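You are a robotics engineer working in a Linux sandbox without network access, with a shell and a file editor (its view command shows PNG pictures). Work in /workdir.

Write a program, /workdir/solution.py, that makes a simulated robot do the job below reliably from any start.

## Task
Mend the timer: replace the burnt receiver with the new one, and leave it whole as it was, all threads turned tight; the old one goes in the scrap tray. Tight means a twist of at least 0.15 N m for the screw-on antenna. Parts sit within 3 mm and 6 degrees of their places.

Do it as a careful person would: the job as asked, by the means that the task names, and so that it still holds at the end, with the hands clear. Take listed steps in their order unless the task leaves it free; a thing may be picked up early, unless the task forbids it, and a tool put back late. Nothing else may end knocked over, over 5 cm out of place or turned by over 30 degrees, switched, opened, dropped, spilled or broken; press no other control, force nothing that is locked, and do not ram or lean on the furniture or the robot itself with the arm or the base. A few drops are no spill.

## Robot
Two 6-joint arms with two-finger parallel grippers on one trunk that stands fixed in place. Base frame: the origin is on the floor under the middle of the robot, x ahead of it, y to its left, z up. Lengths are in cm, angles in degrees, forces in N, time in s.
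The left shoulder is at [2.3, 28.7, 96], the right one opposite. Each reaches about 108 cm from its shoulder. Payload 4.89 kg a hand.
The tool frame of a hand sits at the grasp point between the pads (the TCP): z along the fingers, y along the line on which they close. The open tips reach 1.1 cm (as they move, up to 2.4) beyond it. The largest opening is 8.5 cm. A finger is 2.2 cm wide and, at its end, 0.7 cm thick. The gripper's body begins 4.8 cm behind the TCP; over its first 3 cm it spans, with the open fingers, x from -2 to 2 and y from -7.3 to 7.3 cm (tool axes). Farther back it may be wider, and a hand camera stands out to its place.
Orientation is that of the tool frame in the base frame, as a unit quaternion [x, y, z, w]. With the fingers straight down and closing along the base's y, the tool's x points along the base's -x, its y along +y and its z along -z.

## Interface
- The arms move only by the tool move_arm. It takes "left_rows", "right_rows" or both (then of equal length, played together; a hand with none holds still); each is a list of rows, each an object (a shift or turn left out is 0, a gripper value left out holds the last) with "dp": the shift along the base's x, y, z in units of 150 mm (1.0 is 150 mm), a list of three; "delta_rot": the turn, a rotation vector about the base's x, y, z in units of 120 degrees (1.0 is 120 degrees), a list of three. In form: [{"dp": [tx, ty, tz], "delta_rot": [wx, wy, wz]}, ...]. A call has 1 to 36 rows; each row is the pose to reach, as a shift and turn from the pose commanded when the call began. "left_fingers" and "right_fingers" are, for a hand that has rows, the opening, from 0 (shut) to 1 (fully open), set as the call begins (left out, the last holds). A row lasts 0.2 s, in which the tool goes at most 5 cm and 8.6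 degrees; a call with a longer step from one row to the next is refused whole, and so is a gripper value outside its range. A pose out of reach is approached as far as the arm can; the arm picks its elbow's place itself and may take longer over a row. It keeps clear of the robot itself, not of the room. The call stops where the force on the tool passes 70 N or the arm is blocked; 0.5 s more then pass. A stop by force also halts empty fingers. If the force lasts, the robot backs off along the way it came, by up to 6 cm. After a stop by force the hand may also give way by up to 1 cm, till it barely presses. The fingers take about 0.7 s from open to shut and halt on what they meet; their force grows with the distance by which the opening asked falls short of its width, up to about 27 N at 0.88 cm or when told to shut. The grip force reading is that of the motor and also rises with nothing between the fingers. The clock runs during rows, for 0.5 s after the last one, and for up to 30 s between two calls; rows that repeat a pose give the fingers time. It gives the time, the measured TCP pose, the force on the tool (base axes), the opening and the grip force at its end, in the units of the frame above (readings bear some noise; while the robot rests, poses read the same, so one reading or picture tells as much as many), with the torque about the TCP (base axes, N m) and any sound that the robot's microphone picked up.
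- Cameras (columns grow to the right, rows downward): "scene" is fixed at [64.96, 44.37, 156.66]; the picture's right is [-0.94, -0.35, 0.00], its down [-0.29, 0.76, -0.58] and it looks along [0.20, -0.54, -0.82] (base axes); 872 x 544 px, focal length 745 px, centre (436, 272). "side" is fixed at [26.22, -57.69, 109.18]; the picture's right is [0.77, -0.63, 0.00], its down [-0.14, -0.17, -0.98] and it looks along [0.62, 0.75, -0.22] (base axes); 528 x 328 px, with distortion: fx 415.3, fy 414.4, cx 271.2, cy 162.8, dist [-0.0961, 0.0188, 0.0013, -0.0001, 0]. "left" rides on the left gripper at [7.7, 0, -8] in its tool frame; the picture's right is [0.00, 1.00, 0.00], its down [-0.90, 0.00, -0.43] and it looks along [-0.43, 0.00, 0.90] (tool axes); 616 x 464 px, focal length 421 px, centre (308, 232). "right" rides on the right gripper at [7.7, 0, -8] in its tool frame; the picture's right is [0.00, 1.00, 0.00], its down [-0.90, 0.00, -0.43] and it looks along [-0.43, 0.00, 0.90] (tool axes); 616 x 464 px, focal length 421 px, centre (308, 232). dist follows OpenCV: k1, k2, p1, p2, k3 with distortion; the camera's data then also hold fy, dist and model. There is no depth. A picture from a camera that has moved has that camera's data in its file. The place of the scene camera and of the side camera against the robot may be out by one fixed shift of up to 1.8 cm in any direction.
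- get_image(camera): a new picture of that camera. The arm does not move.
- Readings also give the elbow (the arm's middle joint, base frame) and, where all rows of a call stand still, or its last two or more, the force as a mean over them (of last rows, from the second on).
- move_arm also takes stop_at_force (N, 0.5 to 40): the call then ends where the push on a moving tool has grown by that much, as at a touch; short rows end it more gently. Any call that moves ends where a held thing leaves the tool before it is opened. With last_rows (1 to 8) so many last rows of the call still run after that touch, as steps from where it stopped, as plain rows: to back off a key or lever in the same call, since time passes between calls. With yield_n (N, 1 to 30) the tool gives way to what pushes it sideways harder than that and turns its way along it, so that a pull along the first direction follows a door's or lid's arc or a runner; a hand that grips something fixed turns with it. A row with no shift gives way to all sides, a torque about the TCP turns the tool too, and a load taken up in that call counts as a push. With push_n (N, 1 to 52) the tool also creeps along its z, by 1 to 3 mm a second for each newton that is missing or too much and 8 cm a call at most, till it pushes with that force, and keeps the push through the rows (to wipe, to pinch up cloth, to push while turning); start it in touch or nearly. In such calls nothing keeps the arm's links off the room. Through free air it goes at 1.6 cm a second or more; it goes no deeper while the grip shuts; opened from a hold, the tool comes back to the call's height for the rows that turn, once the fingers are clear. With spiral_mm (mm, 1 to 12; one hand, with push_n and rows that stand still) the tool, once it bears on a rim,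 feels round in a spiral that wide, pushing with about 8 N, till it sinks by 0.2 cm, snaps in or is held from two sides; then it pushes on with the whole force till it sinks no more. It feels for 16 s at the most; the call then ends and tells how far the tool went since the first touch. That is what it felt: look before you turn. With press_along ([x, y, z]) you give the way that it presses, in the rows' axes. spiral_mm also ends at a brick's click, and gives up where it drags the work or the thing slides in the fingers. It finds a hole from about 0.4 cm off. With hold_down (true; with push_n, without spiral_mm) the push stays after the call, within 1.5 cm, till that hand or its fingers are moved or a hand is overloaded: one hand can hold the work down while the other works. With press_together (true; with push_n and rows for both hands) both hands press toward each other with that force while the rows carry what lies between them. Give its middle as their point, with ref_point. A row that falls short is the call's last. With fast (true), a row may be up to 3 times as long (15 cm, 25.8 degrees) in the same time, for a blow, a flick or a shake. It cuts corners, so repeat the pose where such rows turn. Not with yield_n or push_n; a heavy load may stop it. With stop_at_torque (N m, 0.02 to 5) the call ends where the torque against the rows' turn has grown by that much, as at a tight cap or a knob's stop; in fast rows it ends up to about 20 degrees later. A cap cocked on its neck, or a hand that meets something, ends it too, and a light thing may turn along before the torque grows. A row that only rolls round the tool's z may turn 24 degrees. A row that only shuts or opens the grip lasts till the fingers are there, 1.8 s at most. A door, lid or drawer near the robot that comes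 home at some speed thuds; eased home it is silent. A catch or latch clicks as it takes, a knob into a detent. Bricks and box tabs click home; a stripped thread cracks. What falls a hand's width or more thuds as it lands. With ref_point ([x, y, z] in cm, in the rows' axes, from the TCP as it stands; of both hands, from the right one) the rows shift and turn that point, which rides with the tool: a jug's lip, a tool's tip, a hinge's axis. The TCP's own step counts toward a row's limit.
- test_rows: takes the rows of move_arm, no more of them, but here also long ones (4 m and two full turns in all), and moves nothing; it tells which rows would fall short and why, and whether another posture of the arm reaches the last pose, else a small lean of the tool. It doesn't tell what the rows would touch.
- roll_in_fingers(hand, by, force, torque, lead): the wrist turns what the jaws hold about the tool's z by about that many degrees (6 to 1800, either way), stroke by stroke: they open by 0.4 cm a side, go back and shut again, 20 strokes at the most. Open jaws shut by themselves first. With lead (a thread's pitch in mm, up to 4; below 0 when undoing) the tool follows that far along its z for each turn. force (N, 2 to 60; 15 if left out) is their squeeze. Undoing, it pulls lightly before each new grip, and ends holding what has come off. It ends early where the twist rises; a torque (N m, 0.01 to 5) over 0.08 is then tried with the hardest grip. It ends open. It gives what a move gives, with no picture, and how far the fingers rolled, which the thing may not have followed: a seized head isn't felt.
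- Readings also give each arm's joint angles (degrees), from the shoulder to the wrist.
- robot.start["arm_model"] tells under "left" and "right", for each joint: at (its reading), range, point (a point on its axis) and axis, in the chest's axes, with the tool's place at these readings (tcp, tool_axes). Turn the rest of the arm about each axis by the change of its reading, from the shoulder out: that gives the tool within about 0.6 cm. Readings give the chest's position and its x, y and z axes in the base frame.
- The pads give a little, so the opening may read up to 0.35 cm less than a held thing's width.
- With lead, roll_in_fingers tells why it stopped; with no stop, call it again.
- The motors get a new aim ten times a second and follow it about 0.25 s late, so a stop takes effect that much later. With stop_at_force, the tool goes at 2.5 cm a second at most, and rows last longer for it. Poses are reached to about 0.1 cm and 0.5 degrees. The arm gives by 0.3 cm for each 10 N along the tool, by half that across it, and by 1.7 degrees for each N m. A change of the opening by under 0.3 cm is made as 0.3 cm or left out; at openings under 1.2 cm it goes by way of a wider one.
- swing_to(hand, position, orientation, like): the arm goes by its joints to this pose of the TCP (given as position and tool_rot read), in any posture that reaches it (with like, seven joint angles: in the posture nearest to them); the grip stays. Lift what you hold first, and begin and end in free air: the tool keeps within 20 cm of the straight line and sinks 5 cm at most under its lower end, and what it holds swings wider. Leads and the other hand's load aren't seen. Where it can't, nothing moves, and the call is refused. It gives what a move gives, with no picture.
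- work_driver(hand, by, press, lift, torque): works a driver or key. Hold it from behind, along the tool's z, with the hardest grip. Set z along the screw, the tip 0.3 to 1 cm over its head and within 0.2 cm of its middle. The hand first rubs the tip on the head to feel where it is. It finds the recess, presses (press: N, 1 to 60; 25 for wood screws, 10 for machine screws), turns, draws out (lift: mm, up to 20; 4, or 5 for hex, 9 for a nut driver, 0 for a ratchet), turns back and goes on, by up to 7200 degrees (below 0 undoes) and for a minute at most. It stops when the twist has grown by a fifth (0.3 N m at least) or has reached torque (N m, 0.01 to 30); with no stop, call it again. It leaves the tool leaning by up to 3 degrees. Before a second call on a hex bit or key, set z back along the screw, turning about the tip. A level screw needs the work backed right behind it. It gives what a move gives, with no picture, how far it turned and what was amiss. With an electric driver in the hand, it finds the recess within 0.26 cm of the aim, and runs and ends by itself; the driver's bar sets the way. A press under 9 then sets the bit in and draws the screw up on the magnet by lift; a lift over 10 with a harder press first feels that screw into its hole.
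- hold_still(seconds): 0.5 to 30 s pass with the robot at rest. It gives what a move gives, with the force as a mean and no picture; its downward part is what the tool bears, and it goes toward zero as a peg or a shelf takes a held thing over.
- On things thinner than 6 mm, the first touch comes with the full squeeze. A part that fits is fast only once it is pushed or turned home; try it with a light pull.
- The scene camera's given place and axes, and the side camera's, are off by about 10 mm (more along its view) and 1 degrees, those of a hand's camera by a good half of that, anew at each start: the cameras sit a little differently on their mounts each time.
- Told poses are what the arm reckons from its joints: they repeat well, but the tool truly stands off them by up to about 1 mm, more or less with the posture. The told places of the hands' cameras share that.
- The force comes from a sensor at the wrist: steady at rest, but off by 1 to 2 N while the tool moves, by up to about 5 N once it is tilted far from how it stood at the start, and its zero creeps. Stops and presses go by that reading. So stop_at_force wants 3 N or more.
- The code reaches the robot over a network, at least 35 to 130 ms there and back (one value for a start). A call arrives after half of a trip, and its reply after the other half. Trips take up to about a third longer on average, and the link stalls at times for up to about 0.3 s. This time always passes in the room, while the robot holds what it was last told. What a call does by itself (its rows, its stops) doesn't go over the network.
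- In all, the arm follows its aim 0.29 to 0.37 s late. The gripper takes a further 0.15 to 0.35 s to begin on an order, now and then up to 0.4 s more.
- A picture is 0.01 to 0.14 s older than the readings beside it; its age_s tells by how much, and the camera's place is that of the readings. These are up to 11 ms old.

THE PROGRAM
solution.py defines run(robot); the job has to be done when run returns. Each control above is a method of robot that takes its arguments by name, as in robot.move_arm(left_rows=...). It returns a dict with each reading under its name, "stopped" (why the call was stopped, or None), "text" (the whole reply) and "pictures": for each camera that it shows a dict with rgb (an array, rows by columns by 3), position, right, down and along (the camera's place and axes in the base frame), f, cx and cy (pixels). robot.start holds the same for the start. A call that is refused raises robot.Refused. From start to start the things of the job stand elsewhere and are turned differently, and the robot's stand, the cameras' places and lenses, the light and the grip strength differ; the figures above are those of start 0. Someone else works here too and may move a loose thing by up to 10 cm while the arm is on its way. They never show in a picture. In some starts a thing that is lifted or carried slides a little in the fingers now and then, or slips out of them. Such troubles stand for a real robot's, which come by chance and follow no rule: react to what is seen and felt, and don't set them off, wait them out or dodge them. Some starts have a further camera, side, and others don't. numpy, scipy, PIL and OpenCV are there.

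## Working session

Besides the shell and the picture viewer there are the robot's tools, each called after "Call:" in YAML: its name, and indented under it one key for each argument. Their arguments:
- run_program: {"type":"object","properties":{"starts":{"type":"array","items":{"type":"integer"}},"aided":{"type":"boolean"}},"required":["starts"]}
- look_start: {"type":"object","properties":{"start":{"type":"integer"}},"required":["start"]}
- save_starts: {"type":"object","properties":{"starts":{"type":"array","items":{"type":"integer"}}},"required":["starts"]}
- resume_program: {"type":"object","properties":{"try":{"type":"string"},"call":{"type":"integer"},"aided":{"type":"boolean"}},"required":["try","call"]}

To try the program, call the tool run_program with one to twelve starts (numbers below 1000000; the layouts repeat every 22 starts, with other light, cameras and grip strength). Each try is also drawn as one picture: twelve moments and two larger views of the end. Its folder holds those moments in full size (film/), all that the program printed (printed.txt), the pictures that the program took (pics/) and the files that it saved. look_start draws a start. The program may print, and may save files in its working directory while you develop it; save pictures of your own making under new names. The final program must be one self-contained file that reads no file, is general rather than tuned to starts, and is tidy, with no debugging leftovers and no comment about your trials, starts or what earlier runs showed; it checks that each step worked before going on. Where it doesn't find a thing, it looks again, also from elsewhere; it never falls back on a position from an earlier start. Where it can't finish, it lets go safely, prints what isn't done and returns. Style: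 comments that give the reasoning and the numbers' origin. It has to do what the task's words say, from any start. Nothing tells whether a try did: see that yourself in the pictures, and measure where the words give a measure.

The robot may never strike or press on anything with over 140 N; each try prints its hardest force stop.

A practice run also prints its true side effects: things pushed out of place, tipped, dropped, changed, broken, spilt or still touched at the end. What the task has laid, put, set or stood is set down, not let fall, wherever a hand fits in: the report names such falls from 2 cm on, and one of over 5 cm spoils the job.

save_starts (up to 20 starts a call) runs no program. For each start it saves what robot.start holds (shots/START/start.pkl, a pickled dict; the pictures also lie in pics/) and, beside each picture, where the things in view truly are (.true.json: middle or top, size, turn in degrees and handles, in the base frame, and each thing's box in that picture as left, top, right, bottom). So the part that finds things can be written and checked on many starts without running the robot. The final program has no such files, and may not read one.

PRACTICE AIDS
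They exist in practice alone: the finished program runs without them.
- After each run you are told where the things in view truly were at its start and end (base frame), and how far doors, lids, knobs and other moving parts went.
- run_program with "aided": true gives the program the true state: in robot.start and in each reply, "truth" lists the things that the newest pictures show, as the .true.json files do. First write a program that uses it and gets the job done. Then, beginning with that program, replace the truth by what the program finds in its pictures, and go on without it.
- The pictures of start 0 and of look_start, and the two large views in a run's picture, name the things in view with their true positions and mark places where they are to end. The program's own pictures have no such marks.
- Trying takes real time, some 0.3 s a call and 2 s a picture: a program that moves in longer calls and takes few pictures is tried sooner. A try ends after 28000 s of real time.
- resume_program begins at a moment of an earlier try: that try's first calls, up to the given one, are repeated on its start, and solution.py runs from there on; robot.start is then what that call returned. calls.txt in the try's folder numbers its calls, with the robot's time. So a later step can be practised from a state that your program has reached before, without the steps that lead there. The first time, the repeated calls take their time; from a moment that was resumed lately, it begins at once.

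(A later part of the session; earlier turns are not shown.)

Call:
run_program:
  starts: [0,1,2,4,5,6,7,8,9,10,11,12]
  aided: true

```text
start 0: the program ran to its end; ended at 208 s after 111 calls; force stops 0; side effects: none; picture: runs/016_start0/film.png
truly, at the start (base frame, cm): timer cover middle [82.5, 0.0, 78.0], turned -90.0 degrees; receiver middle [74.1, 18.4, 76.7], turned -75.0 degrees; screw-on antenna middle [82.5, 0.0, 82.6], turned -90.0 degrees; scrap tray top [82.0, -19.0, 74.4], turned -90.0 degrees; card holder middle [74.1, 18.4, 74.7], turned -75.0 degrees
truly, at the end (base frame, cm): timer cover middle [80.3, 0.0, 79.8], turned -90.0 degrees; receiver middle [74.1, 18.4, 76.7], turned -75.0 degrees; screw-on antenna middle [84.4, 17.0, 76.0], turned 20.0 degrees; scrap tray top [82.0, -19.0, 74.4], turned -90.0 degrees; knurled nut middle [72.0, 42.7, 74.6], turned -90.0 degrees; knurled nut middle [72.0, 48.3, 74.6], turned -90.0 degrees; card holder middle [74.1, 18.4, 74.7], turned -75.0 degrees; contact board middle [80.5, 45.5, 74.8], turned -96.0 degrees
['cover_off Astray the cover slipped out share 0.99', 'find Failed the cover was not found share 0.00'] ['Stopped, since the cover was not found. Not done: lift']

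start 1: the program ran to its end; ended at 442 s after 224 calls; force stops 0; side effects: none; picture: runs/016_start1/film.png
truly, at the start (base frame, cm): timer cover middle [77.5, 0.0, 78.0], turned -90.0 degrees; receiver middle [74.6, 16.3, 76.7], turned -80.0 degrees; screw-on antenna middle [77.5, 0.0, 82.6], turned -90.0 degrees; scrap tray top [83.1, -14.0, 74.4], turned 170.0 degrees; card holder middle [74.6, 16.3, 74.7], turned -80.0 degrees; knurled nut middle [67.0, 42.7, 74.6], turned -90.0 degrees; knurled nut middle [67.0, 48.3, 74.6], turned -90.0 degrees; scrap tray middle [83.1, -14.0, 75.2], turned 170.0 degrees; contact board middle [75.5, 45.5, 74.8], turned -96.0 degrees
truly, at the end (base frame, cm): timer cover middle [77.5, -0.1, 78.0], turned -90.0 degrees; receiver middle [77.5, 5.8, 78.1], turned -90.0 degrees; receiver middle [77.5, -2.6, 78.1], turned -90.0 degrees; screw-on antenna middle [77.5, 0.0, 82.6], turned -16.0 degrees; burnt receiver middle [83.4, -13.5, 74.8], turned -95.0 degrees; scrap tray top [83.1, -14.0, 74.4], turned 170.0 degrees; knurled nut middle [67.0, 42.7, 74.6], turned -90.0 degrees; knurled nut middle [67.0, 48.3, 74.6], turned -90.0 degrees; contact board middle [75.5, 45.5, 74.8], turned -96.0 degrees; card holder middle [74.6, 16.3, 74.7], turned -80.0 degrees; cell spacer middle [86.0, 45.5, 74.6], turned -86.0 degrees; scrap tray middle [83.1, -14.0, 75.2], turned 170.0 degrees
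[] ['The timer is mended.']

start 2: the program ran to its end; ended at 419 s after 223 calls; force stops 0; side effects: none; picture: runs/016_start2/film.png
truly, at the start (base frame, cm): timer cover middle [87.5, -5.0, 78.0], turned -90.0 degrees; receiver middle [79.9, 8.9, 76.7], turned -95.0 degrees; screw-on antenna middle [87.5, -5.0, 82.6], turned -90.0 degrees; scrap tray top [87.0, -24.0, 74.4], turned -90.0 degrees; scrap tray middle [87.0, -24.0, 75.2], turned -90.0 degrees
truly, at the end (base frame, cm): timer cover middle [87.6, -5.0, 78.0], turned -90.0 degrees; receiver middle [87.5, 0.8, 78.1], turned -90.0 degrees; receiver middle [87.5, -2.4, 78.1], turned -90.0 degrees; receiver middle [87.5, -7.6, 78.1], turned -90.0 degrees; receiver middle [87.5, -10.8, 78.1], turned -90.0 degrees; screw-on antenna middle [87.5, -5.0, 82.6], turned -47.0 degrees; burnt receiver middle [86.9, -23.7, 74.8], turned -89.0 degrees; scrap tray top [87.0, -24.0, 74.4], turned -90.0 degrees; knurled nut middle [77.0, 37.7, 74.6], turned -90.0 degrees; knurled nut middle [77.0, 43.3, 74.6], turned -90.0 degrees
[] ['The timer is mended.']

start 4: the program ran to its end; ended at 425 s after 237 calls; force stops 0; side effects: none; picture: runs/016_start4/film.png
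truly, at the start (base frame, cm): timer cover middle [87.5, 5.0, 78.0], turned -90.0 degrees; receiver middle [76.0, 24.9, 76.7], turned -78.0 degrees; screw-on antenna middle [87.5, 5.0, 82.6], turned -90.0 degrees; scrap tray top [87.0, -14.0, 74.4], turned -90.0 degrees; scrap tray middle [87.0, -14.0, 75.2], turned -90.0 degrees
truly, at the end (base frame, cm): timer cover middle [87.5, 5.0, 78.0], turned -90.0 degrees; receiver middle [87.5, 2.4, 78.1], turned -90.0 degrees; screw-on antenna middle [87.5, 5.0, 82.6], turned -6.0 degrees; burnt receiver middle [86.8, -14.3, 74.8], turned -121.0 degrees; scrap tray top [87.0, -14.0, 74.4], turned -90.0 degrees; card holder middle [76.0, 24.9, 74.7], turned -78.0 degrees; knurled nut middle [77.0, 47.7, 74.6], turned -90.0 degrees
['track Astray the antenna is not where it was share 0.01'] ['The timer is mended.']

start 5: the program ran to its end; ended at 438 s after 228 calls; force stops 0; side effects: none; picture: runs/016_start5/film.png
truly, at the start (base frame, cm): timer cover middle [77.5, 0.0, 78.0], turned -90.0 degrees; receiver middle [64.7, 12.8, 76.7], turned -60.0 degrees; screw-on antenna middle [77.5, 0.0, 82.6], turned -90.0 degrees; scrap tray top [77.0, -19.0, 74.4], turned -90.0 degrees; card holder middle [64.7, 12.8, 74.7], turned -60.0 degrees; knurled nut middle [67.0, 42.7, 74.6], turned -90.0 degrees; knurled nut middle [67.0, 48.3, 74.6], turned -90.0 degrees; scrap tray middle [77.0, -19.0, 75.2], turned -90.0 degrees; contact board middle [75.5, 45.5, 74.8], turned -96.0 degrees
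truly, at the end (base frame, cm): timer cover middle [77.5, 0.0, 78.0], turned -90.0 degrees; receiver middle [77.5, -2.6, 78.1], turned -90.0 degrees; screw-on antenna middle [77.5, 0.0, 82.6], turned 2.0 degrees; burnt receiver middle [77.3, -18.4, 74.8], turned -116.0 degrees; scrap tray top [77.0, -19.0, 74.4], turned -90.0 degrees; knurled nut middle [67.0, 42.7, 74.6], turned -90.0 degrees; knurled nut middle [67.0, 48.3, 74.6], turned -90.0 degrees; card holder middle [64.7, 12.8, 74.7], turned -60.0 degrees; contact board middle [75.5, 45.5, 74.8], turned -96.0 degrees; scrap tray middle [77.0, -19.0, 75.2], turned -90.0 degrees
[] ['The timer is mended.']

start 6: the program ran to its end; ended at 408 s after 223 calls; force stops 0; side effects: none; picture: runs/016_start6/film.png
truly, at the start (base frame, cm): timer cover middle [82.5, 5.0, 78.0], turned -90.0 degrees; receiver middle [69.9, 23.9, 76.7], turned -111.0 degrees; screw-on antenna middle [82.5, 5.0, 82.6], turned -90.0 degrees; scrap tray top [82.0, -14.0, 74.4], turned -90.0 degrees; card holder middle [69.9, 23.9, 74.7], turned -111.0 degrees; knurled nut middle [72.0, 47.7, 74.6], turned -90.0 degrees; knurled nut middle [72.0, 53.3, 74.6], turned -90.0 degrees; scrap tray middle [82.0, -14.0, 75.2], turned -90.0 degrees; contact board middle [80.5, 50.5, 74.8], turned -96.0 degrees; cell spacer middle [91.0, 50.5, 74.6], turned -86.0 degrees
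truly, at the end (base frame, cm): timer cover middle [82.6, 5.0, 78.0], turned -90.0 degrees; receiver middle [82.5, 2.4, 78.1], turned -90.0 degrees; screw-on antenna middle [82.5, 5.0, 82.6], turned -17.0 degrees; burnt receiver middle [81.8, -14.7, 74.8], turned -123.0 degrees; scrap tray top [82.0, -14.0, 74.4], turned -90.0 degrees; card holder middle [69.9, 23.9, 74.7], turned -111.0 degrees; knurled nut middle [72.0, 47.7, 74.6], turned -90.0 degrees; knurled nut middle [72.0, 53.3, 74.6], turned -90.0 degrees; contact board middle [80.5, 50.5, 74.8], turned -96.0 degrees; scrap tray middle [82.0, -14.0, 75.2], turned -90.0 degrees
[] ['The timer is mended.']

start 7: the program ran to its end; ended at 188 s after 104 calls; force stops 0; side effects: none; picture: runs/016_start7/film.png
truly, at the start (base frame, cm): timer cover middle [82.5, 5.0, 78.0], turned -90.0 degrees; receiver middle [89.6, 24.5, 76.7], turned -53.0 degrees; screw-on antenna middle [82.5, 5.0, 82.6], turned -90.0 degrees; scrap tray top [72.8, 12.1, 74.4], turned -176.0 degrees; knurled nut middle [72.0, 47.7, 74.6], turned -90.0 degrees; knurled nut middle [72.0, 53.3, 74.6], turned -90.0 degrees; scrap tray middle [72.8, 12.1, 75.2], turned -176.0 degrees; contact board middle [80.5, 50.5, 74.8], turned -96.0 degrees; card holder middle [89.6, 24.5, 74.7], turned -53.0 degrees
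truly, at the end (base frame, cm): timer cover middle [82.5, 5.0, 78.0], turned -90.0 degrees; receiver middle [89.6, 24.5, 76.7], turned -53.0 degrees; screw-on antenna middle [78.5, 24.1, 76.0], turned 18.0 degrees; scrap tray top [72.8, 12.1, 74.4], turned -176.0 degrees; knurled nut middle [72.0, 47.7, 74.6], turned -90.0 degrees; knurled nut middle [72.0, 53.3, 74.6], turned -90.0 degrees; scrap tray middle [72.8, 12.1, 75.2], turned -176.0 degrees; contact board middle [80.5, 50.5, 74.8], turned -96.0 degrees
['track Astray the cover is not where it was share 0.55', 'find Failed the cover was not found share 0.54'] ['Stopped, since the cover was not found. Not done: lift']

start 8: the program ran to its end; ended at 439 s after 226 calls; force stops 0; side effects: none; picture: runs/016_start8/film.png
truly, at the start (base frame, cm): timer cover middle [87.5, 0.0, 78.0], turned -90.0 degrees; receiver middle [93.3, 15.3, 76.7], turned -115.0 degrees; screw-on antenna middle [87.5, 0.0, 82.6], turned -90.0 degrees; scrap tray top [87.0, -19.0, 74.4], turned -90.0 degrees; scrap tray middle [87.0, -19.0, 75.2], turned -90.0 degrees
truly, at the end (base frame, cm): timer cover middle [87.4, 0.0, 78.0], turned -90.0 degrees; receiver middle [87.5, -2.6, 78.1], turned -90.0 degrees; screw-on antenna middle [87.5, 0.0, 82.6], turned -37.0 degrees; burnt receiver middle [87.0, -20.2, 74.8], turned -92.0 degrees; scrap tray top [87.0, -19.0, 74.4], turned -90.0 degrees; knurled nut middle [77.0, 42.7, 74.6], turned -90.0 degrees; knurled nut middle [77.0, 48.3, 74.6], turned -90.0 degrees
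[] ['The timer is mended.']

start 9: the program ran to its end; ended at 437 s after 225 calls; force stops 0; side effects: none; picture: runs/016_start9/film.png
truly, at the start (base frame, cm): timer cover middle [77.5, 5.0, 78.0], turned -90.0 degrees; receiver middle [66.1, 20.5, 76.7], turned -106.0 degrees; screw-on antenna middle [77.5, 5.0, 82.6], turned -90.0 degrees; scrap tray top [77.0, -14.0, 74.4], turned -90.0 degrees; card holder middle [66.1, 20.5, 74.7], turned -106.0 degrees; scrap tray middle [77.0, -14.0, 75.2], turned -90.0 degrees; knurled nut middle [67.0, 47.7, 74.6], turned -90.0 degrees; lap timer leaflet middle [95.3, 13.3, 87.3], turned -90.0 degrees; knurled nut middle [67.0, 53.3, 74.6], turned -90.0 degrees; contact board middle [75.5, 50.5, 74.8], turned -96.0 degrees
truly, at the end (base frame, cm): timer cover middle [77.5, 4.9, 78.0], turned -90.0 degrees; receiver middle [77.5, 2.4, 78.1], turned -90.0 degrees; screw-on antenna middle [77.5, 5.0, 82.6], turned -13.0 degrees; burnt receiver middle [77.6, -12.9, 74.8], turned -112.0 degrees; scrap tray top [77.0, -14.0, 74.4], turned -90.0 degrees; card holder middle [66.1, 20.5, 74.7], turned -106.0 degrees; knurled nut middle [67.0, 47.7, 74.6], turned -90.0 degrees; knurled nut middle [67.0, 53.3, 74.6], turned -90.0 degrees; scrap tray middle [77.0, -14.0, 75.2], turned -90.0 degrees; contact board middle [75.5, 50.5, 74.8], turned -96.0 degrees
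[] ['The timer is mended.']

start 10: the program ran to its end; ended at 421 s after 225 calls; force stops 0; side effects: none; picture: runs/016_start10/film.png
truly, at the start (base frame, cm): timer cover middle [82.5, 0.0, 78.0], turned -90.0 degrees; receiver middle [70.0, 20.0, 76.7], turned -110.0 degrees; screw-on antenna middle [82.5, 0.0, 82.6], turned -90.0 degrees; scrap tray top [82.2, -14.7, 74.4], turned 12.0 degrees; card holder middle [70.0, 20.0, 74.7], turned -110.0 degrees; knurled nut middle [72.0, 42.7, 74.6], turned -90.0 degrees; knurled nut middle [72.0, 48.3, 74.6], turned -90.0 degrees; contact board middle [80.5, 45.5, 74.8], turned -96.0 degrees; scrap tray middle [82.2, -14.7, 75.2], turned 12.0 degrees; cell spacer middle [91.0, 45.5, 74.6], turned -86.0 degrees
truly, at the end (base frame, cm): timer cover middle [82.5, 0.0, 78.0], turned -90.0 degrees; receiver middle [82.5, -2.6, 78.1], turned -90.0 degrees; screw-on antenna middle [82.5, 0.0, 82.6], turned -53.0 degrees; burnt receiver middle [81.8, -13.0, 74.8], turned -78.0 degrees; scrap tray top [82.2, -14.7, 74.4], turned 12.0 degrees; knurled nut middle [72.0, 42.7, 74.6], turned -90.0 degrees; card holder middle [70.0, 20.0, 74.7], turned -110.0 degrees; knurled nut middle [72.0, 48.3, 74.6], turned -90.0 degrees; contact board middle [80.5, 45.5, 74.8], turned -96.0 degrees; scrap tray middle [82.2, -14.7, 75.2], turned 12.0 degrees
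[] ['The timer is mended.']

start 11: the program ran to its end; ended at 434 s after 222 calls; force stops 0; side effects: none; picture: runs/016_start11/film.png
truly, at the start (base frame, cm): timer cover middle [87.5, -5.0, 78.0], turned -90.0 degrees; receiver middle [78.0, 0.9, 76.7], turned -101.0 degrees; screw-on antenna middle [87.5, -5.0, 82.6], turned -90.0 degrees; scrap tray top [87.0, -24.0, 74.4], turned -90.0 degrees; knurled nut middle [77.0, 37.7, 74.6], turned -90.0 degrees; card holder middle [78.0, 0.9, 74.7], turned -101.0 degrees
truly, at the end (base frame, cm): timer cover middle [87.5, -5.0, 78.0], turned -90.0 degrees; receiver middle [87.5, 0.8, 78.1], turned -90.0 degrees; receiver middle [87.5, -2.4, 78.1], turned -90.0 degrees; receiver middle [87.5, -7.6, 78.1], turned -90.0 degrees; receiver middle [87.5, -10.8, 78.1], turned -90.0 degrees; screw-on antenna middle [87.5, -5.0, 82.6], turned -86.0 degrees; burnt receiver middle [87.0, -24.1, 74.8], turned -92.0 degrees; scrap tray top [87.0, -24.0, 74.4], turned -90.0 degrees; knurled nut middle [77.0, 37.7, 74.6], turned -90.0 degrees; knurled nut middle [77.0, 43.3, 74.6], turned -90.0 degrees; contact board middle [85.5, 40.5, 74.8], turned -96.0 degrees
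[] ['The timer is mended.']

start 12: the program ran to its end; ended at 414 s after 226 calls; force stops 0; side effects: none; picture: runs/016_start12/film.png
truly, at the start (base frame, cm): timer cover middle [77.5, 10.0, 78.0], turned -90.0 degrees; receiver middle [68.1, 22.4, 76.7], turned -80.0 degrees; screw-on antenna middle [77.5, 10.0, 82.6], turned -90.0 degrees; scrap tray top [78.8, -5.6, 74.4], turned -172.0 degrees; scrap tray middle [78.8, -5.6, 75.2], turned -172.0 degrees; card holder middle [68.1, 22.4, 74.7], turned -80.0 degrees; knurled nut middle [67.0, 52.7, 74.6], turned -90.0 degrees
truly, at the end (base frame, cm): timer cover middle [77.5, 9.9, 78.0], turned -90.0 degrees; receiver middle [77.5, 7.4, 78.1], turned -90.0 degrees; screw-on antenna middle [77.5, 10.0, 82.6], turned -21.0 degrees; burnt receiver middle [77.4, -5.6, 74.8], turned -70.0 degrees; scrap tray top [78.8, -5.6, 74.4], turned -172.0 degrees; card holder middle [68.1, 22.4, 74.7], turned -80.0 degrees; knurled nut middle [67.0, 52.7, 74.6], turned -90.0 degrees; knurled nut middle [67.0, 58.3, 74.6], turned -90.0 degrees; contact board middle [75.5, 55.5, 74.8], turned -96.0 degrees
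[] ['The timer is mended.']
```

```bash
cd /workdir; ls dev; wc -l dev/*.py solution.py
```

```text
aided.py
build.sh
core.py
data.py
e1.py
e2.py
e3.py
e4.py
e5.py
e6.py
e7.py
head.py
job.py
job_v1.py
lib0.py
log.py
mkexp.py
mont.py
off.py
parts.py
resume.py
t.py
vis.py
   175 dev/aided.py
   230 dev/core.py
    19 dev/data.py
    16 dev/e1.py
    22 dev/e2.py
    31 dev/e3.py
    19 dev/e4.py
    17 dev/e5.py
    19 dev/e6.py
    23 dev/e7.py
     1 dev/head.py
   723 dev/job.py
   574 dev/job_v1.py
    30 dev/lib0.py
    90 dev/log.py
    21 dev/mkexp.py
    16 dev/mont.py
     8 dev/off.py
   212 dev/parts.py
     5 dev/resume.py
    52 dev/t.py
   285 dev/vis.py
  1541 solution.py
  4129 total
```

```bash
cd /workdir; cat dev/head.py dev/core.py dev/vis.py
```

```text
"""Mend the timer."""
from collections import namedtuple

import cv2
import numpy as np
from scipy import ndimage
from scipy.optimize import least_squares
from scipy.spatial import cKDTree
from scipy.spatial.transform import Rotation

UP = np.array([0.0, 0.0, 1.0])
DOWN = np.diag([-1.0, 1.0, -1.0])   # fingers down, camera on the robot's side


class Failed(Exception):
    """A step can't be finished; the text says why."""


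class Astray(Exception):
    """A thing is not where it was thought to be: it was moved, or it slipped out of the fingers."""


def unit(v):
    return np.asarray(v, float) / np.linalg.norm(v)


def turn(axis, degrees):
    return Rotation.from_rotvec(unit(axis) * degrees, degrees=True).as_matrix()


def rotvec(R):
    return Rotation.from_matrix(R).as_rotvec(degrees=True)


def heading(v):
    return np.degrees(np.arctan2(v[1], v[0]))


def wrap(angle, period=360.0):
    return (angle + period / 2) % period - period / 2


def tool(yaw, tilt=0.0, roll=0.0):
    """Fingers down; yaw is where the camera looks, tilt leans the wrist to the camera's side."""
    return turn(UP, yaw) @ turn([0, 1, 0], -tilt) @ turn([1, 0, 0], roll) @ DOWN


def corners(low, high, n=2):
    """A box's corners, or with n > 2 a lattice that fills it."""
    return np.stack(np.meshgrid(*np.linspace(low, high, n).T), -1).reshape(-1, 3)


def frame(p, R=np.eye(3)):
    M = np.eye(4)
    M[:3, :3], M[:3, 3] = R, p
    return M


def step_of(x):
    """Shift (cm) and rotation vector (degrees) as a frame."""
    return frame(x[:3], Rotation.from_rotvec(x[3:], degrees=True).as_matrix())


def apply(M, points):
    return np.asarray(points) @ M[:3, :3].T + M[:3, 3]


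def raised(pose, by):
    return frame(UP * by) @ pose


# ---------------------------------------------------------------- the arms
class Arm:
    """One arm: its reach, its straight moves and its fingers."""

    def __init__(self, robot, name, readings):
        self.robot, self.name, self.readings = robot, name, readings
        model = robot.start["arm_model"][name]
        chest, axes = np.array(robot.start["chest position"]), np.array(robot.start["chest axes"])
        pt = chest + np.array(model["point"]) @ axes
        across = np.array(model["axis"][1]) @ axes
        flat = lambda v: np.linalg.norm(v - across * (v @ across))
        tcp = chest + np.array(model["tcp"]) @ axes
        self.base = pt[0]
        self.upper, self.fore = flat(pt[3] - pt[1]), flat(pt[4] - pt[3])
        self.hand = (tcp - pt[5]) @ (np.array(model["tool_axes"][2]) @ axes)
        wrist = tcp - self.hand * (np.array(model["tool_axes"][2]) @ axes)
        self.link = np.linalg.norm(wrist - pt[5])
        self.offset = (wrist - self.base) @ across
        self.aim_p, self.aim_R = self.p, self.R
        self.mount = self.told_mount = np.linalg.inv(self.pose) @ camera_frame(robot.start["pictures"][name])
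        self.timer = None                   # the timer's frame as this arm has measured it
        self.held = self.grip = self.hold = None    # the thing in the fingers, how it was taken, its pose in the tool frame
        self.held_width = 0.0

    def read(self, key):
        return np.array(self.readings[f"{self.name}_{key}"], float)

    p = property(lambda self: self.read("position"))
    R = property(lambda self: Rotation.from_quat(self.read("tool_rot")).as_matrix())
    pose = property(lambda self: frame(self.p, self.R))
    aim = property(lambda self: frame(self.aim_p, self.aim_R))
    width = property(lambda self: float(self.read("gripper_width")))

    @property
    def force(self):
        return self.read("mean force" if f"{self.name}_mean force" in self.readings else "force")

    def picture(self):
        reply = self.robot.get_image(camera=self.name)
        return View(reply["pictures"][self.name], self)

    def _wrist(self, p, z):
        """Axis of the last joint but one, and the three wrist joints' places from the hand inward."""
        w = p - self.hand * z
        pan = np.radians(heading(w - self.base)) - np.arcsin(np.clip(self.offset / np.hypot(*(w - self.base)[:2]), -1, 1))
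        across = np.array([-np.sin(pan), np.cos(pan), 0.0])
        axis = unit(np.cross(z, across))
        return axis, np.array([w, w - self.link * axis, w - self.link * axis - self.offset * across])

    def wrist_joints(self, pose):
        return self._wrist(pose[:3, 3], pose[:3, 2])[1]

    def slack(self, pose):
        """By how many cm the arm could stretch farther at this pose."""
        return self.upper + self.fore - np.linalg.norm(self.wrist_joints(pose)[2] - self.base)

    def leaned(self, pose, about=None, slack=0.6):
        """The pose with the wrist leaning toward the shoulder just enough to be in reach."""
        about = pose[:3, 3] if about is None else about
        axis = np.cross(-UP, about - self.base)
        for angle in range(46):
            tried = frame(about, turn(axis, angle)) @ frame(-about) @ pose
            if self.slack(tried) > slack:
                break
        return tried

    def twist(self, p, R):
        """The last joint's angle at this pose, counted anticlockwise as seen from the wrist."""
        axis = self._wrist(p, R[:, 2])[0]
        return np.degrees(np.arctan2(np.cross(axis, R[:, 0]) @ R[:, 2], -axis @ R[:, 0]))

    def twisted(self, p, z, twist):
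        x = turn(-z, twist) @ -self._wrist(p, z)[0]
        return np.c_[x, np.cross(z, x), z]

    def _call(self, rows, end, **options):
        """One move_arm call that is meant to end at `end`. True if nothing stopped it."""
        reply = self.robot.move_arm(**{f"{self.name}_rows": rows}, **options)
        self.readings.update(reply)
        self.aim_p, self.aim_R = (self.p, self.R) if reply["stopped"] or "push_n" in options else end
        if self.held:
            if "left the tool" in (reply["stopped"] or "") or self.width < self.held_width / 2:
                thing, self.held = self.held, None
                thing.pose, thing.known = self.pose @ self.hold, False
                raise Astray(f"the {thing.name} slipped out")
            self.held.pose = self.pose @ self.hold
        return not reply["stopped"]

    def play(self, poses, opening=None, **options):
        """Run through the poses (p, R), a row each. True if nothing stopped the arm on the way."""
        if opening is not None:
            options[f"{self.name}_fingers"] = float(np.clip(opening / 8.5, 0, 1))
        while poses:
            rows, last, spun = [], self.aim_R, 0.0
            for p, R in poses[:36]:
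                # A row's turn is a rotation vector from the call's start, which flips at 180 degrees.
                spun += np.linalg.norm(rotvec(R @ last.T))
                if spun > 175:
                    break
                last = R
                rows.append({"dp": ((p - self.aim_p) / 15).tolist(),
                             "delta_rot": (rotvec(R @ self.aim_R.T) / 120).tolist()})
            if not self._call(rows, poses[len(rows) - 1], **options):
                return False
            poses = poses[len(rows):]
        return True

    def way(self, p0, R0, p1, R1, step):
        """Rows along a straight line, with the last joint turning evenly so that it never runs out."""
        t0, t1 = self.twist(p0, R0), self.twist(p1, R1)
        z0, z1 = R0[:, 2], R1[:, 2]
        lean = np.degrees(np.arccos(np.clip(z0 @ z1, -1, 1)))
        whole = rotvec(R1 @ R0.T)
        n = int(max(1, np.ceil(np.linalg.norm(p1 - p0) / step)))
        if np.linalg.norm(whole) < 60 and abs(t1 - t0) < 120:
            n = int(max(n, np.ceil(np.linalg.norm(whole) / 7.5)))
            return [(p0 + (p1 - p0) * s, Rotation.from_rotvec(whole * s, degrees=True).as_matrix() @ R0)
                    for s in np.arange(1, n + 1) / n]
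        n = int(max(n, np.ceil((abs(t1 - t0) + lean) / 7.5)))
        while True:
            poses = [(p0 + (p1 - p0) * s, self.twisted(p0 + (p1 - p0) * s, unit(z0 + (z1 - z0) * s), t0 + (t1 - t0) * s))
                     for s in np.arange(n + 1) / n]
            if max(np.linalg.norm(rotvec(b[1] @ a[1].T)) for a, b in zip(poses, poses[1:])) < 8.3:
                return poses[1:]
            n += 2

    def go(self, *stations, step=3.0, rest=1, **options):
        """Straight lines through the stations, `step` cm a row, and `rest` still rows to settle."""
        poses, p, R = [], self.aim_p, self.aim_R
        for station in stations:
            poses += self.way(p, R, station[:3, 3], station[:3, :3], step)
            p, R = poses[-1]
        return self.play(poses + poses[-1:] * rest, **options)

    def shift(self, by, **options):
        return self.go(frame(self.aim_p + by, self.aim_R), **options)

    def steer(self, pose, **options):
        """Go to a pose nearby, making up for how far the arm now stands off its aim."""
        return self.go(frame(pose[:3, 3] + self.aim_p - self.p, pose[:3, :3] @ self.R.T @ self.aim_R), **options)

    def roll(self, degrees, step=22, by=np.zeros(3), **options):
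        """Turn the upright hand about its own axis, anticlockwise from above, while it shifts a little."""
        n = int(np.ceil(abs(degrees) / step)) or 1
        rows = [{"dp": (by * k / n / 15).tolist(), "delta_rot": [0, 0, degrees * k / n / 120]} for k in range(1, n + 1)]
        return self._call(rows, (self.aim_p + by, turn(UP, degrees) @ self.aim_R), **options)

    def press(self, force, spiral):
        """Push straight down, feeling round for the hole if the held part bears on its rim."""
        return self.play([(self.aim_p, self.aim_R)] * 3, push_n=force, spiral_mm=spiral, press_along=[0, 0, -1])

    def fingers(self, opening):
        """A single still row lasts until the fingers have arrived."""
        self.play([(self.aim_p, self.aim_R)], opening=opening)
        return self.width

    def let_go(self, opening):
        self.held = None
        self.fingers(opening)
# ---------------------------------------------------------------- shapes
# Colour steps (inside minus outside) that mark an edge; ANY takes a step of any colour.
ORANGE, RED, GREEN, BRASS = unit([1, 0, -1]), unit([1, -1, 0]), unit([-1, 2, -1]), unit([1, 1, -2])
DARK, ANY = unit([-1, -1, -1]), np.zeros(3)


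class Shape:
    """A thing as points along its edges, in its own frame, and the boxes that may hide them."""

    def __init__(self):
        self.rows, self.solids = [], []

    def edge(self, a, b, n1, n2, inward, tint, crease, gap):
        a, b = np.array(a, float), np.array(b, float)
        n = max(1, int(round(np.linalg.norm(b - a) / gap)))
        for s in (np.arange(n) + 0.5) / n:
            self.rows.append(np.r_[a + (b - a) * s, unit(b - a), n1, n2, inward, tint, crease])

    def box(self, low, high, tint, gap=0.4, crease=True, trim=0.1, skip=()):
        """The twelve edges of a box, less their rounded ends; skip lists faces as (axis, sign)."""
        ends, eye = {-1: np.array(low, float), 1: np.array(high, float)}, np.eye(3)
        self.solids.append((ends[-1], ends[1]))
        for k in range(3):
            i, j = (k + 1) % 3, (k + 2) % 3
            for si in (-1, 1):
                for sj in (-1, 1):
                    if (i, si) in skip or (j, sj) in skip or high[k] - low[k] < 3 * trim:
                        continue
                    at = eye[i] * ends[si][i] + eye[j] * ends[sj][j]
                    self.edge(at + eye[k] * (low[k] + trim), at + eye[k] * (high[k] - trim), eye[i] * si,
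                              eye[j] * sj, -eye[i] * si - eye[j] * sj, tint, crease, gap)
        return self

    def patch(self, points, normal, tint, gap):
        """A flat mark on a face."""
        points = np.array(points, float)
        for a, b in zip(points, np.roll(points, -1, 0)):
            inward = np.cross(normal, b - a)
            inward *= np.sign(inward @ (points.mean(0) - a))
            self.edge(a, b, normal, -np.array(normal), unit(inward), tint, -1, gap)
        return self

    def lathe(self, profile, tint, sides=36):
        """A round body from (radius, height) pairs, bottom to top; only its outline counts."""
        out = lambda k: np.array([np.cos(2 * np.pi * k / sides), np.sin(2 * np.pi * k / sides), 0.0])
        slopes = [(0, -1)] + [unit([z1 - z0, r0 - r1]) for (r0, z0), (r1, z1) in zip(profile, profile[1:])] + [(0, 1)]
        face = lambda i, k: out(k + 0.5) * slopes[i][0] + UP * slopes[i][1]
        for k in range(sides):
            for i, (r, z) in enumerate(profile):
                self.edge(out(k) * r + UP * z, out(k + 1) * r + UP * z, face(i, k), face(i + 1, k),
                          -face(i, k) - face(i + 1, k), tint, False, 9)
                if i:
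                    self.edge(out(k) * profile[i - 1][0] + UP * profile[i - 1][1], out(k) * r + UP * z,
                              face(i, k - 1), face(i, k), -out(k), tint, False, 0.25)
        # Boxes inscribed in its lowest part stand in for it where it hides something.
        (r, low), (_, high) = profile[:2]
        self.solids += [(-out(k) * r + UP * low, out(k) * r + UP * high) for k in np.array([1, 2, 3, 4, 5]) * sides / 24]
        return self

    def done(self):
        rows = np.array(self.rows)
        self.at, self.along, self.n1, self.n2, self.inward, self.tint = (rows[:, k:k + 3] for k in range(0, 18, 3))
        self.crease = rows[:, 18]
        self.low, self.high = self.at.min(0), self.at.max(0)
        self.middle = (self.low + self.high) / 2
        return self

    def resting(self, R):
        """The pose in which it lies on the plane z = 0 when turned by R, its middle over the origin."""
        return frame(-np.r_[(R @ self.middle)[:2], (self.at @ R[2]).min()], R)


def behind(eye, points, boxes, margin=0.04):
    """Which points are hidden from the eye by one of the boxes."""
    ray = points - eye
    ray = np.where(np.abs(ray) < 1e-9, 1e-9, ray)
    hidden = np.zeros(len(points), bool)
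    for low, high in boxes:
        a, b = (low + margin - eye) / ray, (high - margin - eye) / ray
        near, far = np.minimum(a, b).max(1), np.maximum(a, b).min(1)
        hidden |= (near < far) & (near < 1) & (far > 0)
    return hidden


# ---------------------------------------------------------------- pictures
def camera_frame(picture):
    axes = np.c_[picture["right"], picture["down"], picture["along"]]
    return frame(picture["position"], Rotation.from_matrix(axes).as_matrix())


class View:
    """A picture with the place of its camera; for a hand camera also the hand's pose and opening."""

    def __init__(self, picture, arm=None):
        rgb, self.f = picture["rgb"], picture["f"]
        self.centre = np.array([picture["cx"], picture["cy"]]) - 0.5
        if "dist" in picture:
            lens = lambda fy: np.array([[self.f, 0, self.centre[0]], [0, fy, self.centre[1]], [0, 0, 1]])
            rgb = cv2.undistort(rgb, lens(picture["fy"]), np.array(picture["dist"], float), None, lens(self.f))
        self.rgb = rgb.astype(np.float32)
        self.smooth = cv2.GaussianBlur(self.rgb, (0, 0), 0.7)
        self.size = rgb.shape[1::-1]
        self.arm, self.told = arm, camera_frame(picture)
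        if arm:
            self.hand, self.width = arm.pose, arm.width

    @property
    def camera(self):
        return self.hand @ self.arm.mount if self.arm else self.told

    def pixels(self, points):
        """Where points in the camera's frame lie in the picture."""
        return points[..., :2] / np.maximum(points[..., 2:], 0.5) * self.f + self.centre

    def project(self, points):
        return self.pixels(apply(np.linalg.inv(self.camera), points))

    def hit(self, pixel, height):
        """The points at this height that the pixels show."""
        pixel = np.asarray(pixel, float)
        camera = self.camera
        ray = np.concatenate([(pixel - self.centre) / self.f, np.ones_like(pixel[..., :1])], -1) @ camera[:3, :3].T
        return camera[:3, 3] + ray * (height - camera[2, 3]) / np.minimum(ray[..., 2:], -0.02)

    def open_sight(self):
        """The pixels that the fingers don't cover."""
        mask = np.ones(self.size[::-1], np.uint8)
        for low, high in finger_boxes(self.width) if self.arm else ():
            uv = self.project(apply(self.hand, corners(low - 0.25, high + 0.25)))
            cv2.fillConvexPoly(mask, cv2.convexHull(uv.astype(np.int32)), 0)
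        return mask > 0

    def clear(self, points, pad=0.1):
        """Which points (base frame) are in the picture and not behind the fingers."""
        uv = self.project(points)
        ok = np.all((uv > 3) & (uv < np.array(self.size) - 4), 1)
        if self.arm:
            inverse = np.linalg.inv(self.hand)
            ok &= ~behind(apply(inverse, self.camera[:3, 3]), apply(inverse, points), finger_boxes(self.width), -pad)
        return ok


def tip_depth(opening):
    """How far the fingertips reach beyond the TCP: 2.4 cm when nearly shut, 1.1 cm when wide open."""
    return 2.4 - 1.3 * (max(opening - 1.2, 0) / 7.3) ** 2


def finger_boxes(opening):
    """Pad, finger and knuckle of both fingers, in the tool frame."""
    y, z = opening / 2, tip_depth(opening)
    right = [((-1.1, y, z - 3.75), (1.1, y + 0.7, z)), ((-0.75, y, z - 6), (0.75, y + 1.4, z - 0.9)),
             ((-1.9, y, z - 7), (1.9, y + 3.2, z - 4.2))]
    right = [(np.array(a), np.array(b)) for a, b in right]
    return right + [(np.array([a[0], -b[1], a[2]]), np.array([b[0], -a[1], b[2]])) for a, b in right]


def outline(shape, pose, view, others=()):
    """The edge points that the view should show, with their pixels, outward normals and tints."""
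    eye = apply(np.linalg.inv(pose), view.camera[:3, 3])
    to_eye = eye - shape.at
    to_eye /= np.linalg.norm(to_eye, axis=1, keepdims=True)
    f1, f2 = (to_eye * shape.n1).sum(1), (to_eye * shape.n2).sum(1)
    rim = np.where(shape.crease < 0, f1 > 0.2, (f1 > 0) != (f2 > 0))
    keep = np.flatnonzero(rim | ((shape.crease > 0) & (np.minimum(f1, f2) > 0.15)))
    points = apply(pose, shape.at[keep])
    ok = ~behind(eye, shape.at[keep], shape.solids) & view.clear(points)
    for other, other_pose in others:
        inverse = np.linalg.inv(other_pose)
        ok &= ~behind(apply(inverse, view.camera[:3, 3]), apply(inverse, points), other.solids, -0.1)
    keep, points = keep[ok], points[ok]
    uv = view.project(points)
    along = view.project(points + 0.02 * shape.along[keep] @ pose[:3, :3].T) - uv
    inward = view.project(points + 0.02 * shape.inward[keep] @ pose[:3, :3].T) - uv
    normal = along[:, ::-1] * [1, -1] / (np.linalg.norm(along, axis=1, keepdims=True) + 1e-9)
    normal *= np.where((normal * inward).sum(1) > 0, -1, 1)[:, None]
    return keep, uv, normal, shape.tint[keep] * rim[keep, None]


def sample(image, uv):
    uv = np.asarray(uv, np.float32)
    flat = uv.reshape(-1, 2)
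    rows = -(-len(flat) // 1000)                      # remap takes no side longer than 32767
    grid = np.resize(flat, (max(rows, 1), 1000, 2))
    out = cv2.remap(image, grid, None, cv2.INTER_LINEAR, borderMode=cv2.BORDER_REPLICATE)
    return out.reshape(-1, *image.shape[2:])[:len(flat)].reshape(uv.shape[:-1] + image.shape[2:])


def nearest_edges(view, uv, normal, tint, reach):
    """Along each normal: how far off the best colour step lies (px), and how strong it is."""
    offsets = np.arange(-reach - 1, reach + 1.01, 0.5)
    line = uv[:, None] + normal[:, None] * offsets[:, None]
    side = (normal[:, ::-1] * [1, -1])[:, None]
    colours = sum(sample(view.smooth, line + side * k) for k in (-1, 0, 1)) / 3
    step = colours[:, :-2] - colours[:, 2:]
    strength = np.where(tint.any(1)[:, None], (step * tint[:, None]).sum(2), np.linalg.norm(step, axis=2))
    offsets = offsets[1:-1]
    peak = (strength[:, 1:-1] >= strength[:, :-2]) & (strength[:, 1:-1] > strength[:, 2:])
    # The root keeps a strong edge nearby from outbidding a fair one in the right place.
    score = np.sqrt(np.maximum(strength[:, 1:-1], 0)) * peak * np.exp(-0.7 * (offsets[1:-1] / reach) ** 2)
    k, n = score.argmax(1) + 1, np.arange(len(uv))
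    a, b, c = strength[n, k - 1], strength[n, k], strength[n, k + 1]
    shift = np.clip(0.25 * (a - c) / np.minimum(a - 2 * b + c, -1e-6), -0.3, 0.3)
    return offsets[k] + shift, np.where(score.max(1) > 0, b, 0)


def fit(shape, views, pose, spread, reaches=(8, 5, 3, 2, 2), others=(), axes=None):
    """Pull a shape's edges onto the pictures' edges, which are sought within `reaches` px in turn.

    spread tells how far the given pose may be off (cm, degrees; along and about the thing's own axes
    or the given ones), 0 for what is fixed. Returns the pose and the share of its edges found.
    """
    free = np.flatnonzero(spread)
    spread = np.array(spread, float)[free]
    pivot = frame(apply(pose, shape.middle), pose[:3, :3] if axes is None else axes)
    inside = np.linalg.inv(pivot) @ pose
    moved = lambda x: pivot @ step_of(np.eye(6)[:, free] @ x) @ inside
    x, share = np.zeros(len(free)), 0.0

    def across(x, found):
        return np.concatenate([(v.project(apply(moved(x), shape.at[keep])) * normal).sum(1) for v, keep, normal in found])

    for reach in reaches:
        found, goal, weight = [], [], []
        for view in views:
            keep, uv, normal, tint = outline(shape, moved(x), view, others)
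            if len(keep):
                offset, strength = nearest_edges(view, uv, normal, tint, reach)
                found.append((view, keep, normal))
                goal.append((uv * normal).sum(1) + offset)
                weight.append(np.clip((strength - 2) / 8, 0, 1))   # steps under 2 grey levels are grain
        if sum(map(len, goal)) < 12:
            return moved(x), 0.0
        goal, weight = np.concatenate(goal), np.concatenate(weight)
        now = across(x, found)
        J = np.array([(across(x + d, found) - now) / 0.01 for d in np.eye(len(x)) * 0.01]).T
        dx = np.zeros(len(x))
        for scale in (reach, reach / 2, reach / 3, reach / 4, reach / 4):
            # Neighbouring edge points err together, so each counts as good to about 2 px only.
            w = weight / (1 + ((goal - now - J @ dx) / scale) ** 2) ** 2 / 4
            dx = np.linalg.solve(J.T * w @ J + np.diag(spread ** -2), J.T * w @ (goal - now) - x / spread ** 2)
        x = x + dx
        share = np.mean(np.minimum(weight * 2, 1) * (np.abs(goal - across(x, found)) < 1.2))
    return moved(x), share


def slide(shape, view, pose, reach, blur, axes=None):
    """Shift a pose by up to `reach` cm, across the view or along two given axes, to where its edges
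    show best when seen `blur` px coarsely. Returns a score of at most 1 and the pose."""
    keep, uv, normal, tint = outline(shape, pose, view)
    if len(keep) < 12:
        return -1.0, pose
    uv, normal, tint = (a[::1 + len(keep) // 120] for a in (uv, normal, tint))
    axes = view.camera[:3, :2].T if axes is None else axes
    middle = apply(pose, shape.middle)
    per_cm = view.project(middle + axes) - view.project(middle)
    n = int(np.ceil(reach * np.linalg.norm(per_cm, axis=1).max() / blur * 1.4))
    grid = np.linspace(-reach, reach, 2 * n + 1)
    moves = np.stack(np.meshgrid(grid, grid), -1).reshape(-1, 2)
    at, out = uv[:, None] + moves @ per_cm, normal[:, None] * blur
    step = sample(view.smooth, at - out) - sample(view.smooth, at + out)
    strength = np.where(tint.any(1)[:, None], (step * tint[:, None]).sum(2), np.linalg.norm(step, axis=2) - 5)
    score = cv2.GaussianBlur(np.clip(strength / 30, -0.3, 1).mean(0).reshape(len(grid), -1), (0, 0), 0.8)
    return score.max(), frame(moves[score.argmax()] @ axes) @ pose


def best_of(scored, count=1):
    return [pose for _, pose in sorted(scored, key=lambda pair: -pair[0])[:count]]


def blobs(view, mask):
    """Middle pixel and pixel count of each patch in the mask, the largest first."""
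    mask = cv2.morphologyEx((mask & view.open_sight()).astype(np.uint8), cv2.MORPH_CLOSE, np.ones((5, 5)))
    _, _, stats, middles = cv2.connectedComponentsWithStats(mask)
    return sorted(zip(middles[1:], stats[1:, cv2.CC_STAT_AREA]), key=lambda blob: -blob[1])


def hued(view, low, high, saturation=0.4):
    hue, sat, value = cv2.split(cv2.cvtColor(view.smooth / 255, cv2.COLOR_RGB2HSV))
    return (wrap(hue) > low) & (wrap(hue) < high) & (sat > saturation) & (value > 0.1)


def blackish(view):
    """Less than half as bright as most of the picture."""
    value = view.smooth.max(2)
    return value < 0.5 * np.percentile(value, 65)
```

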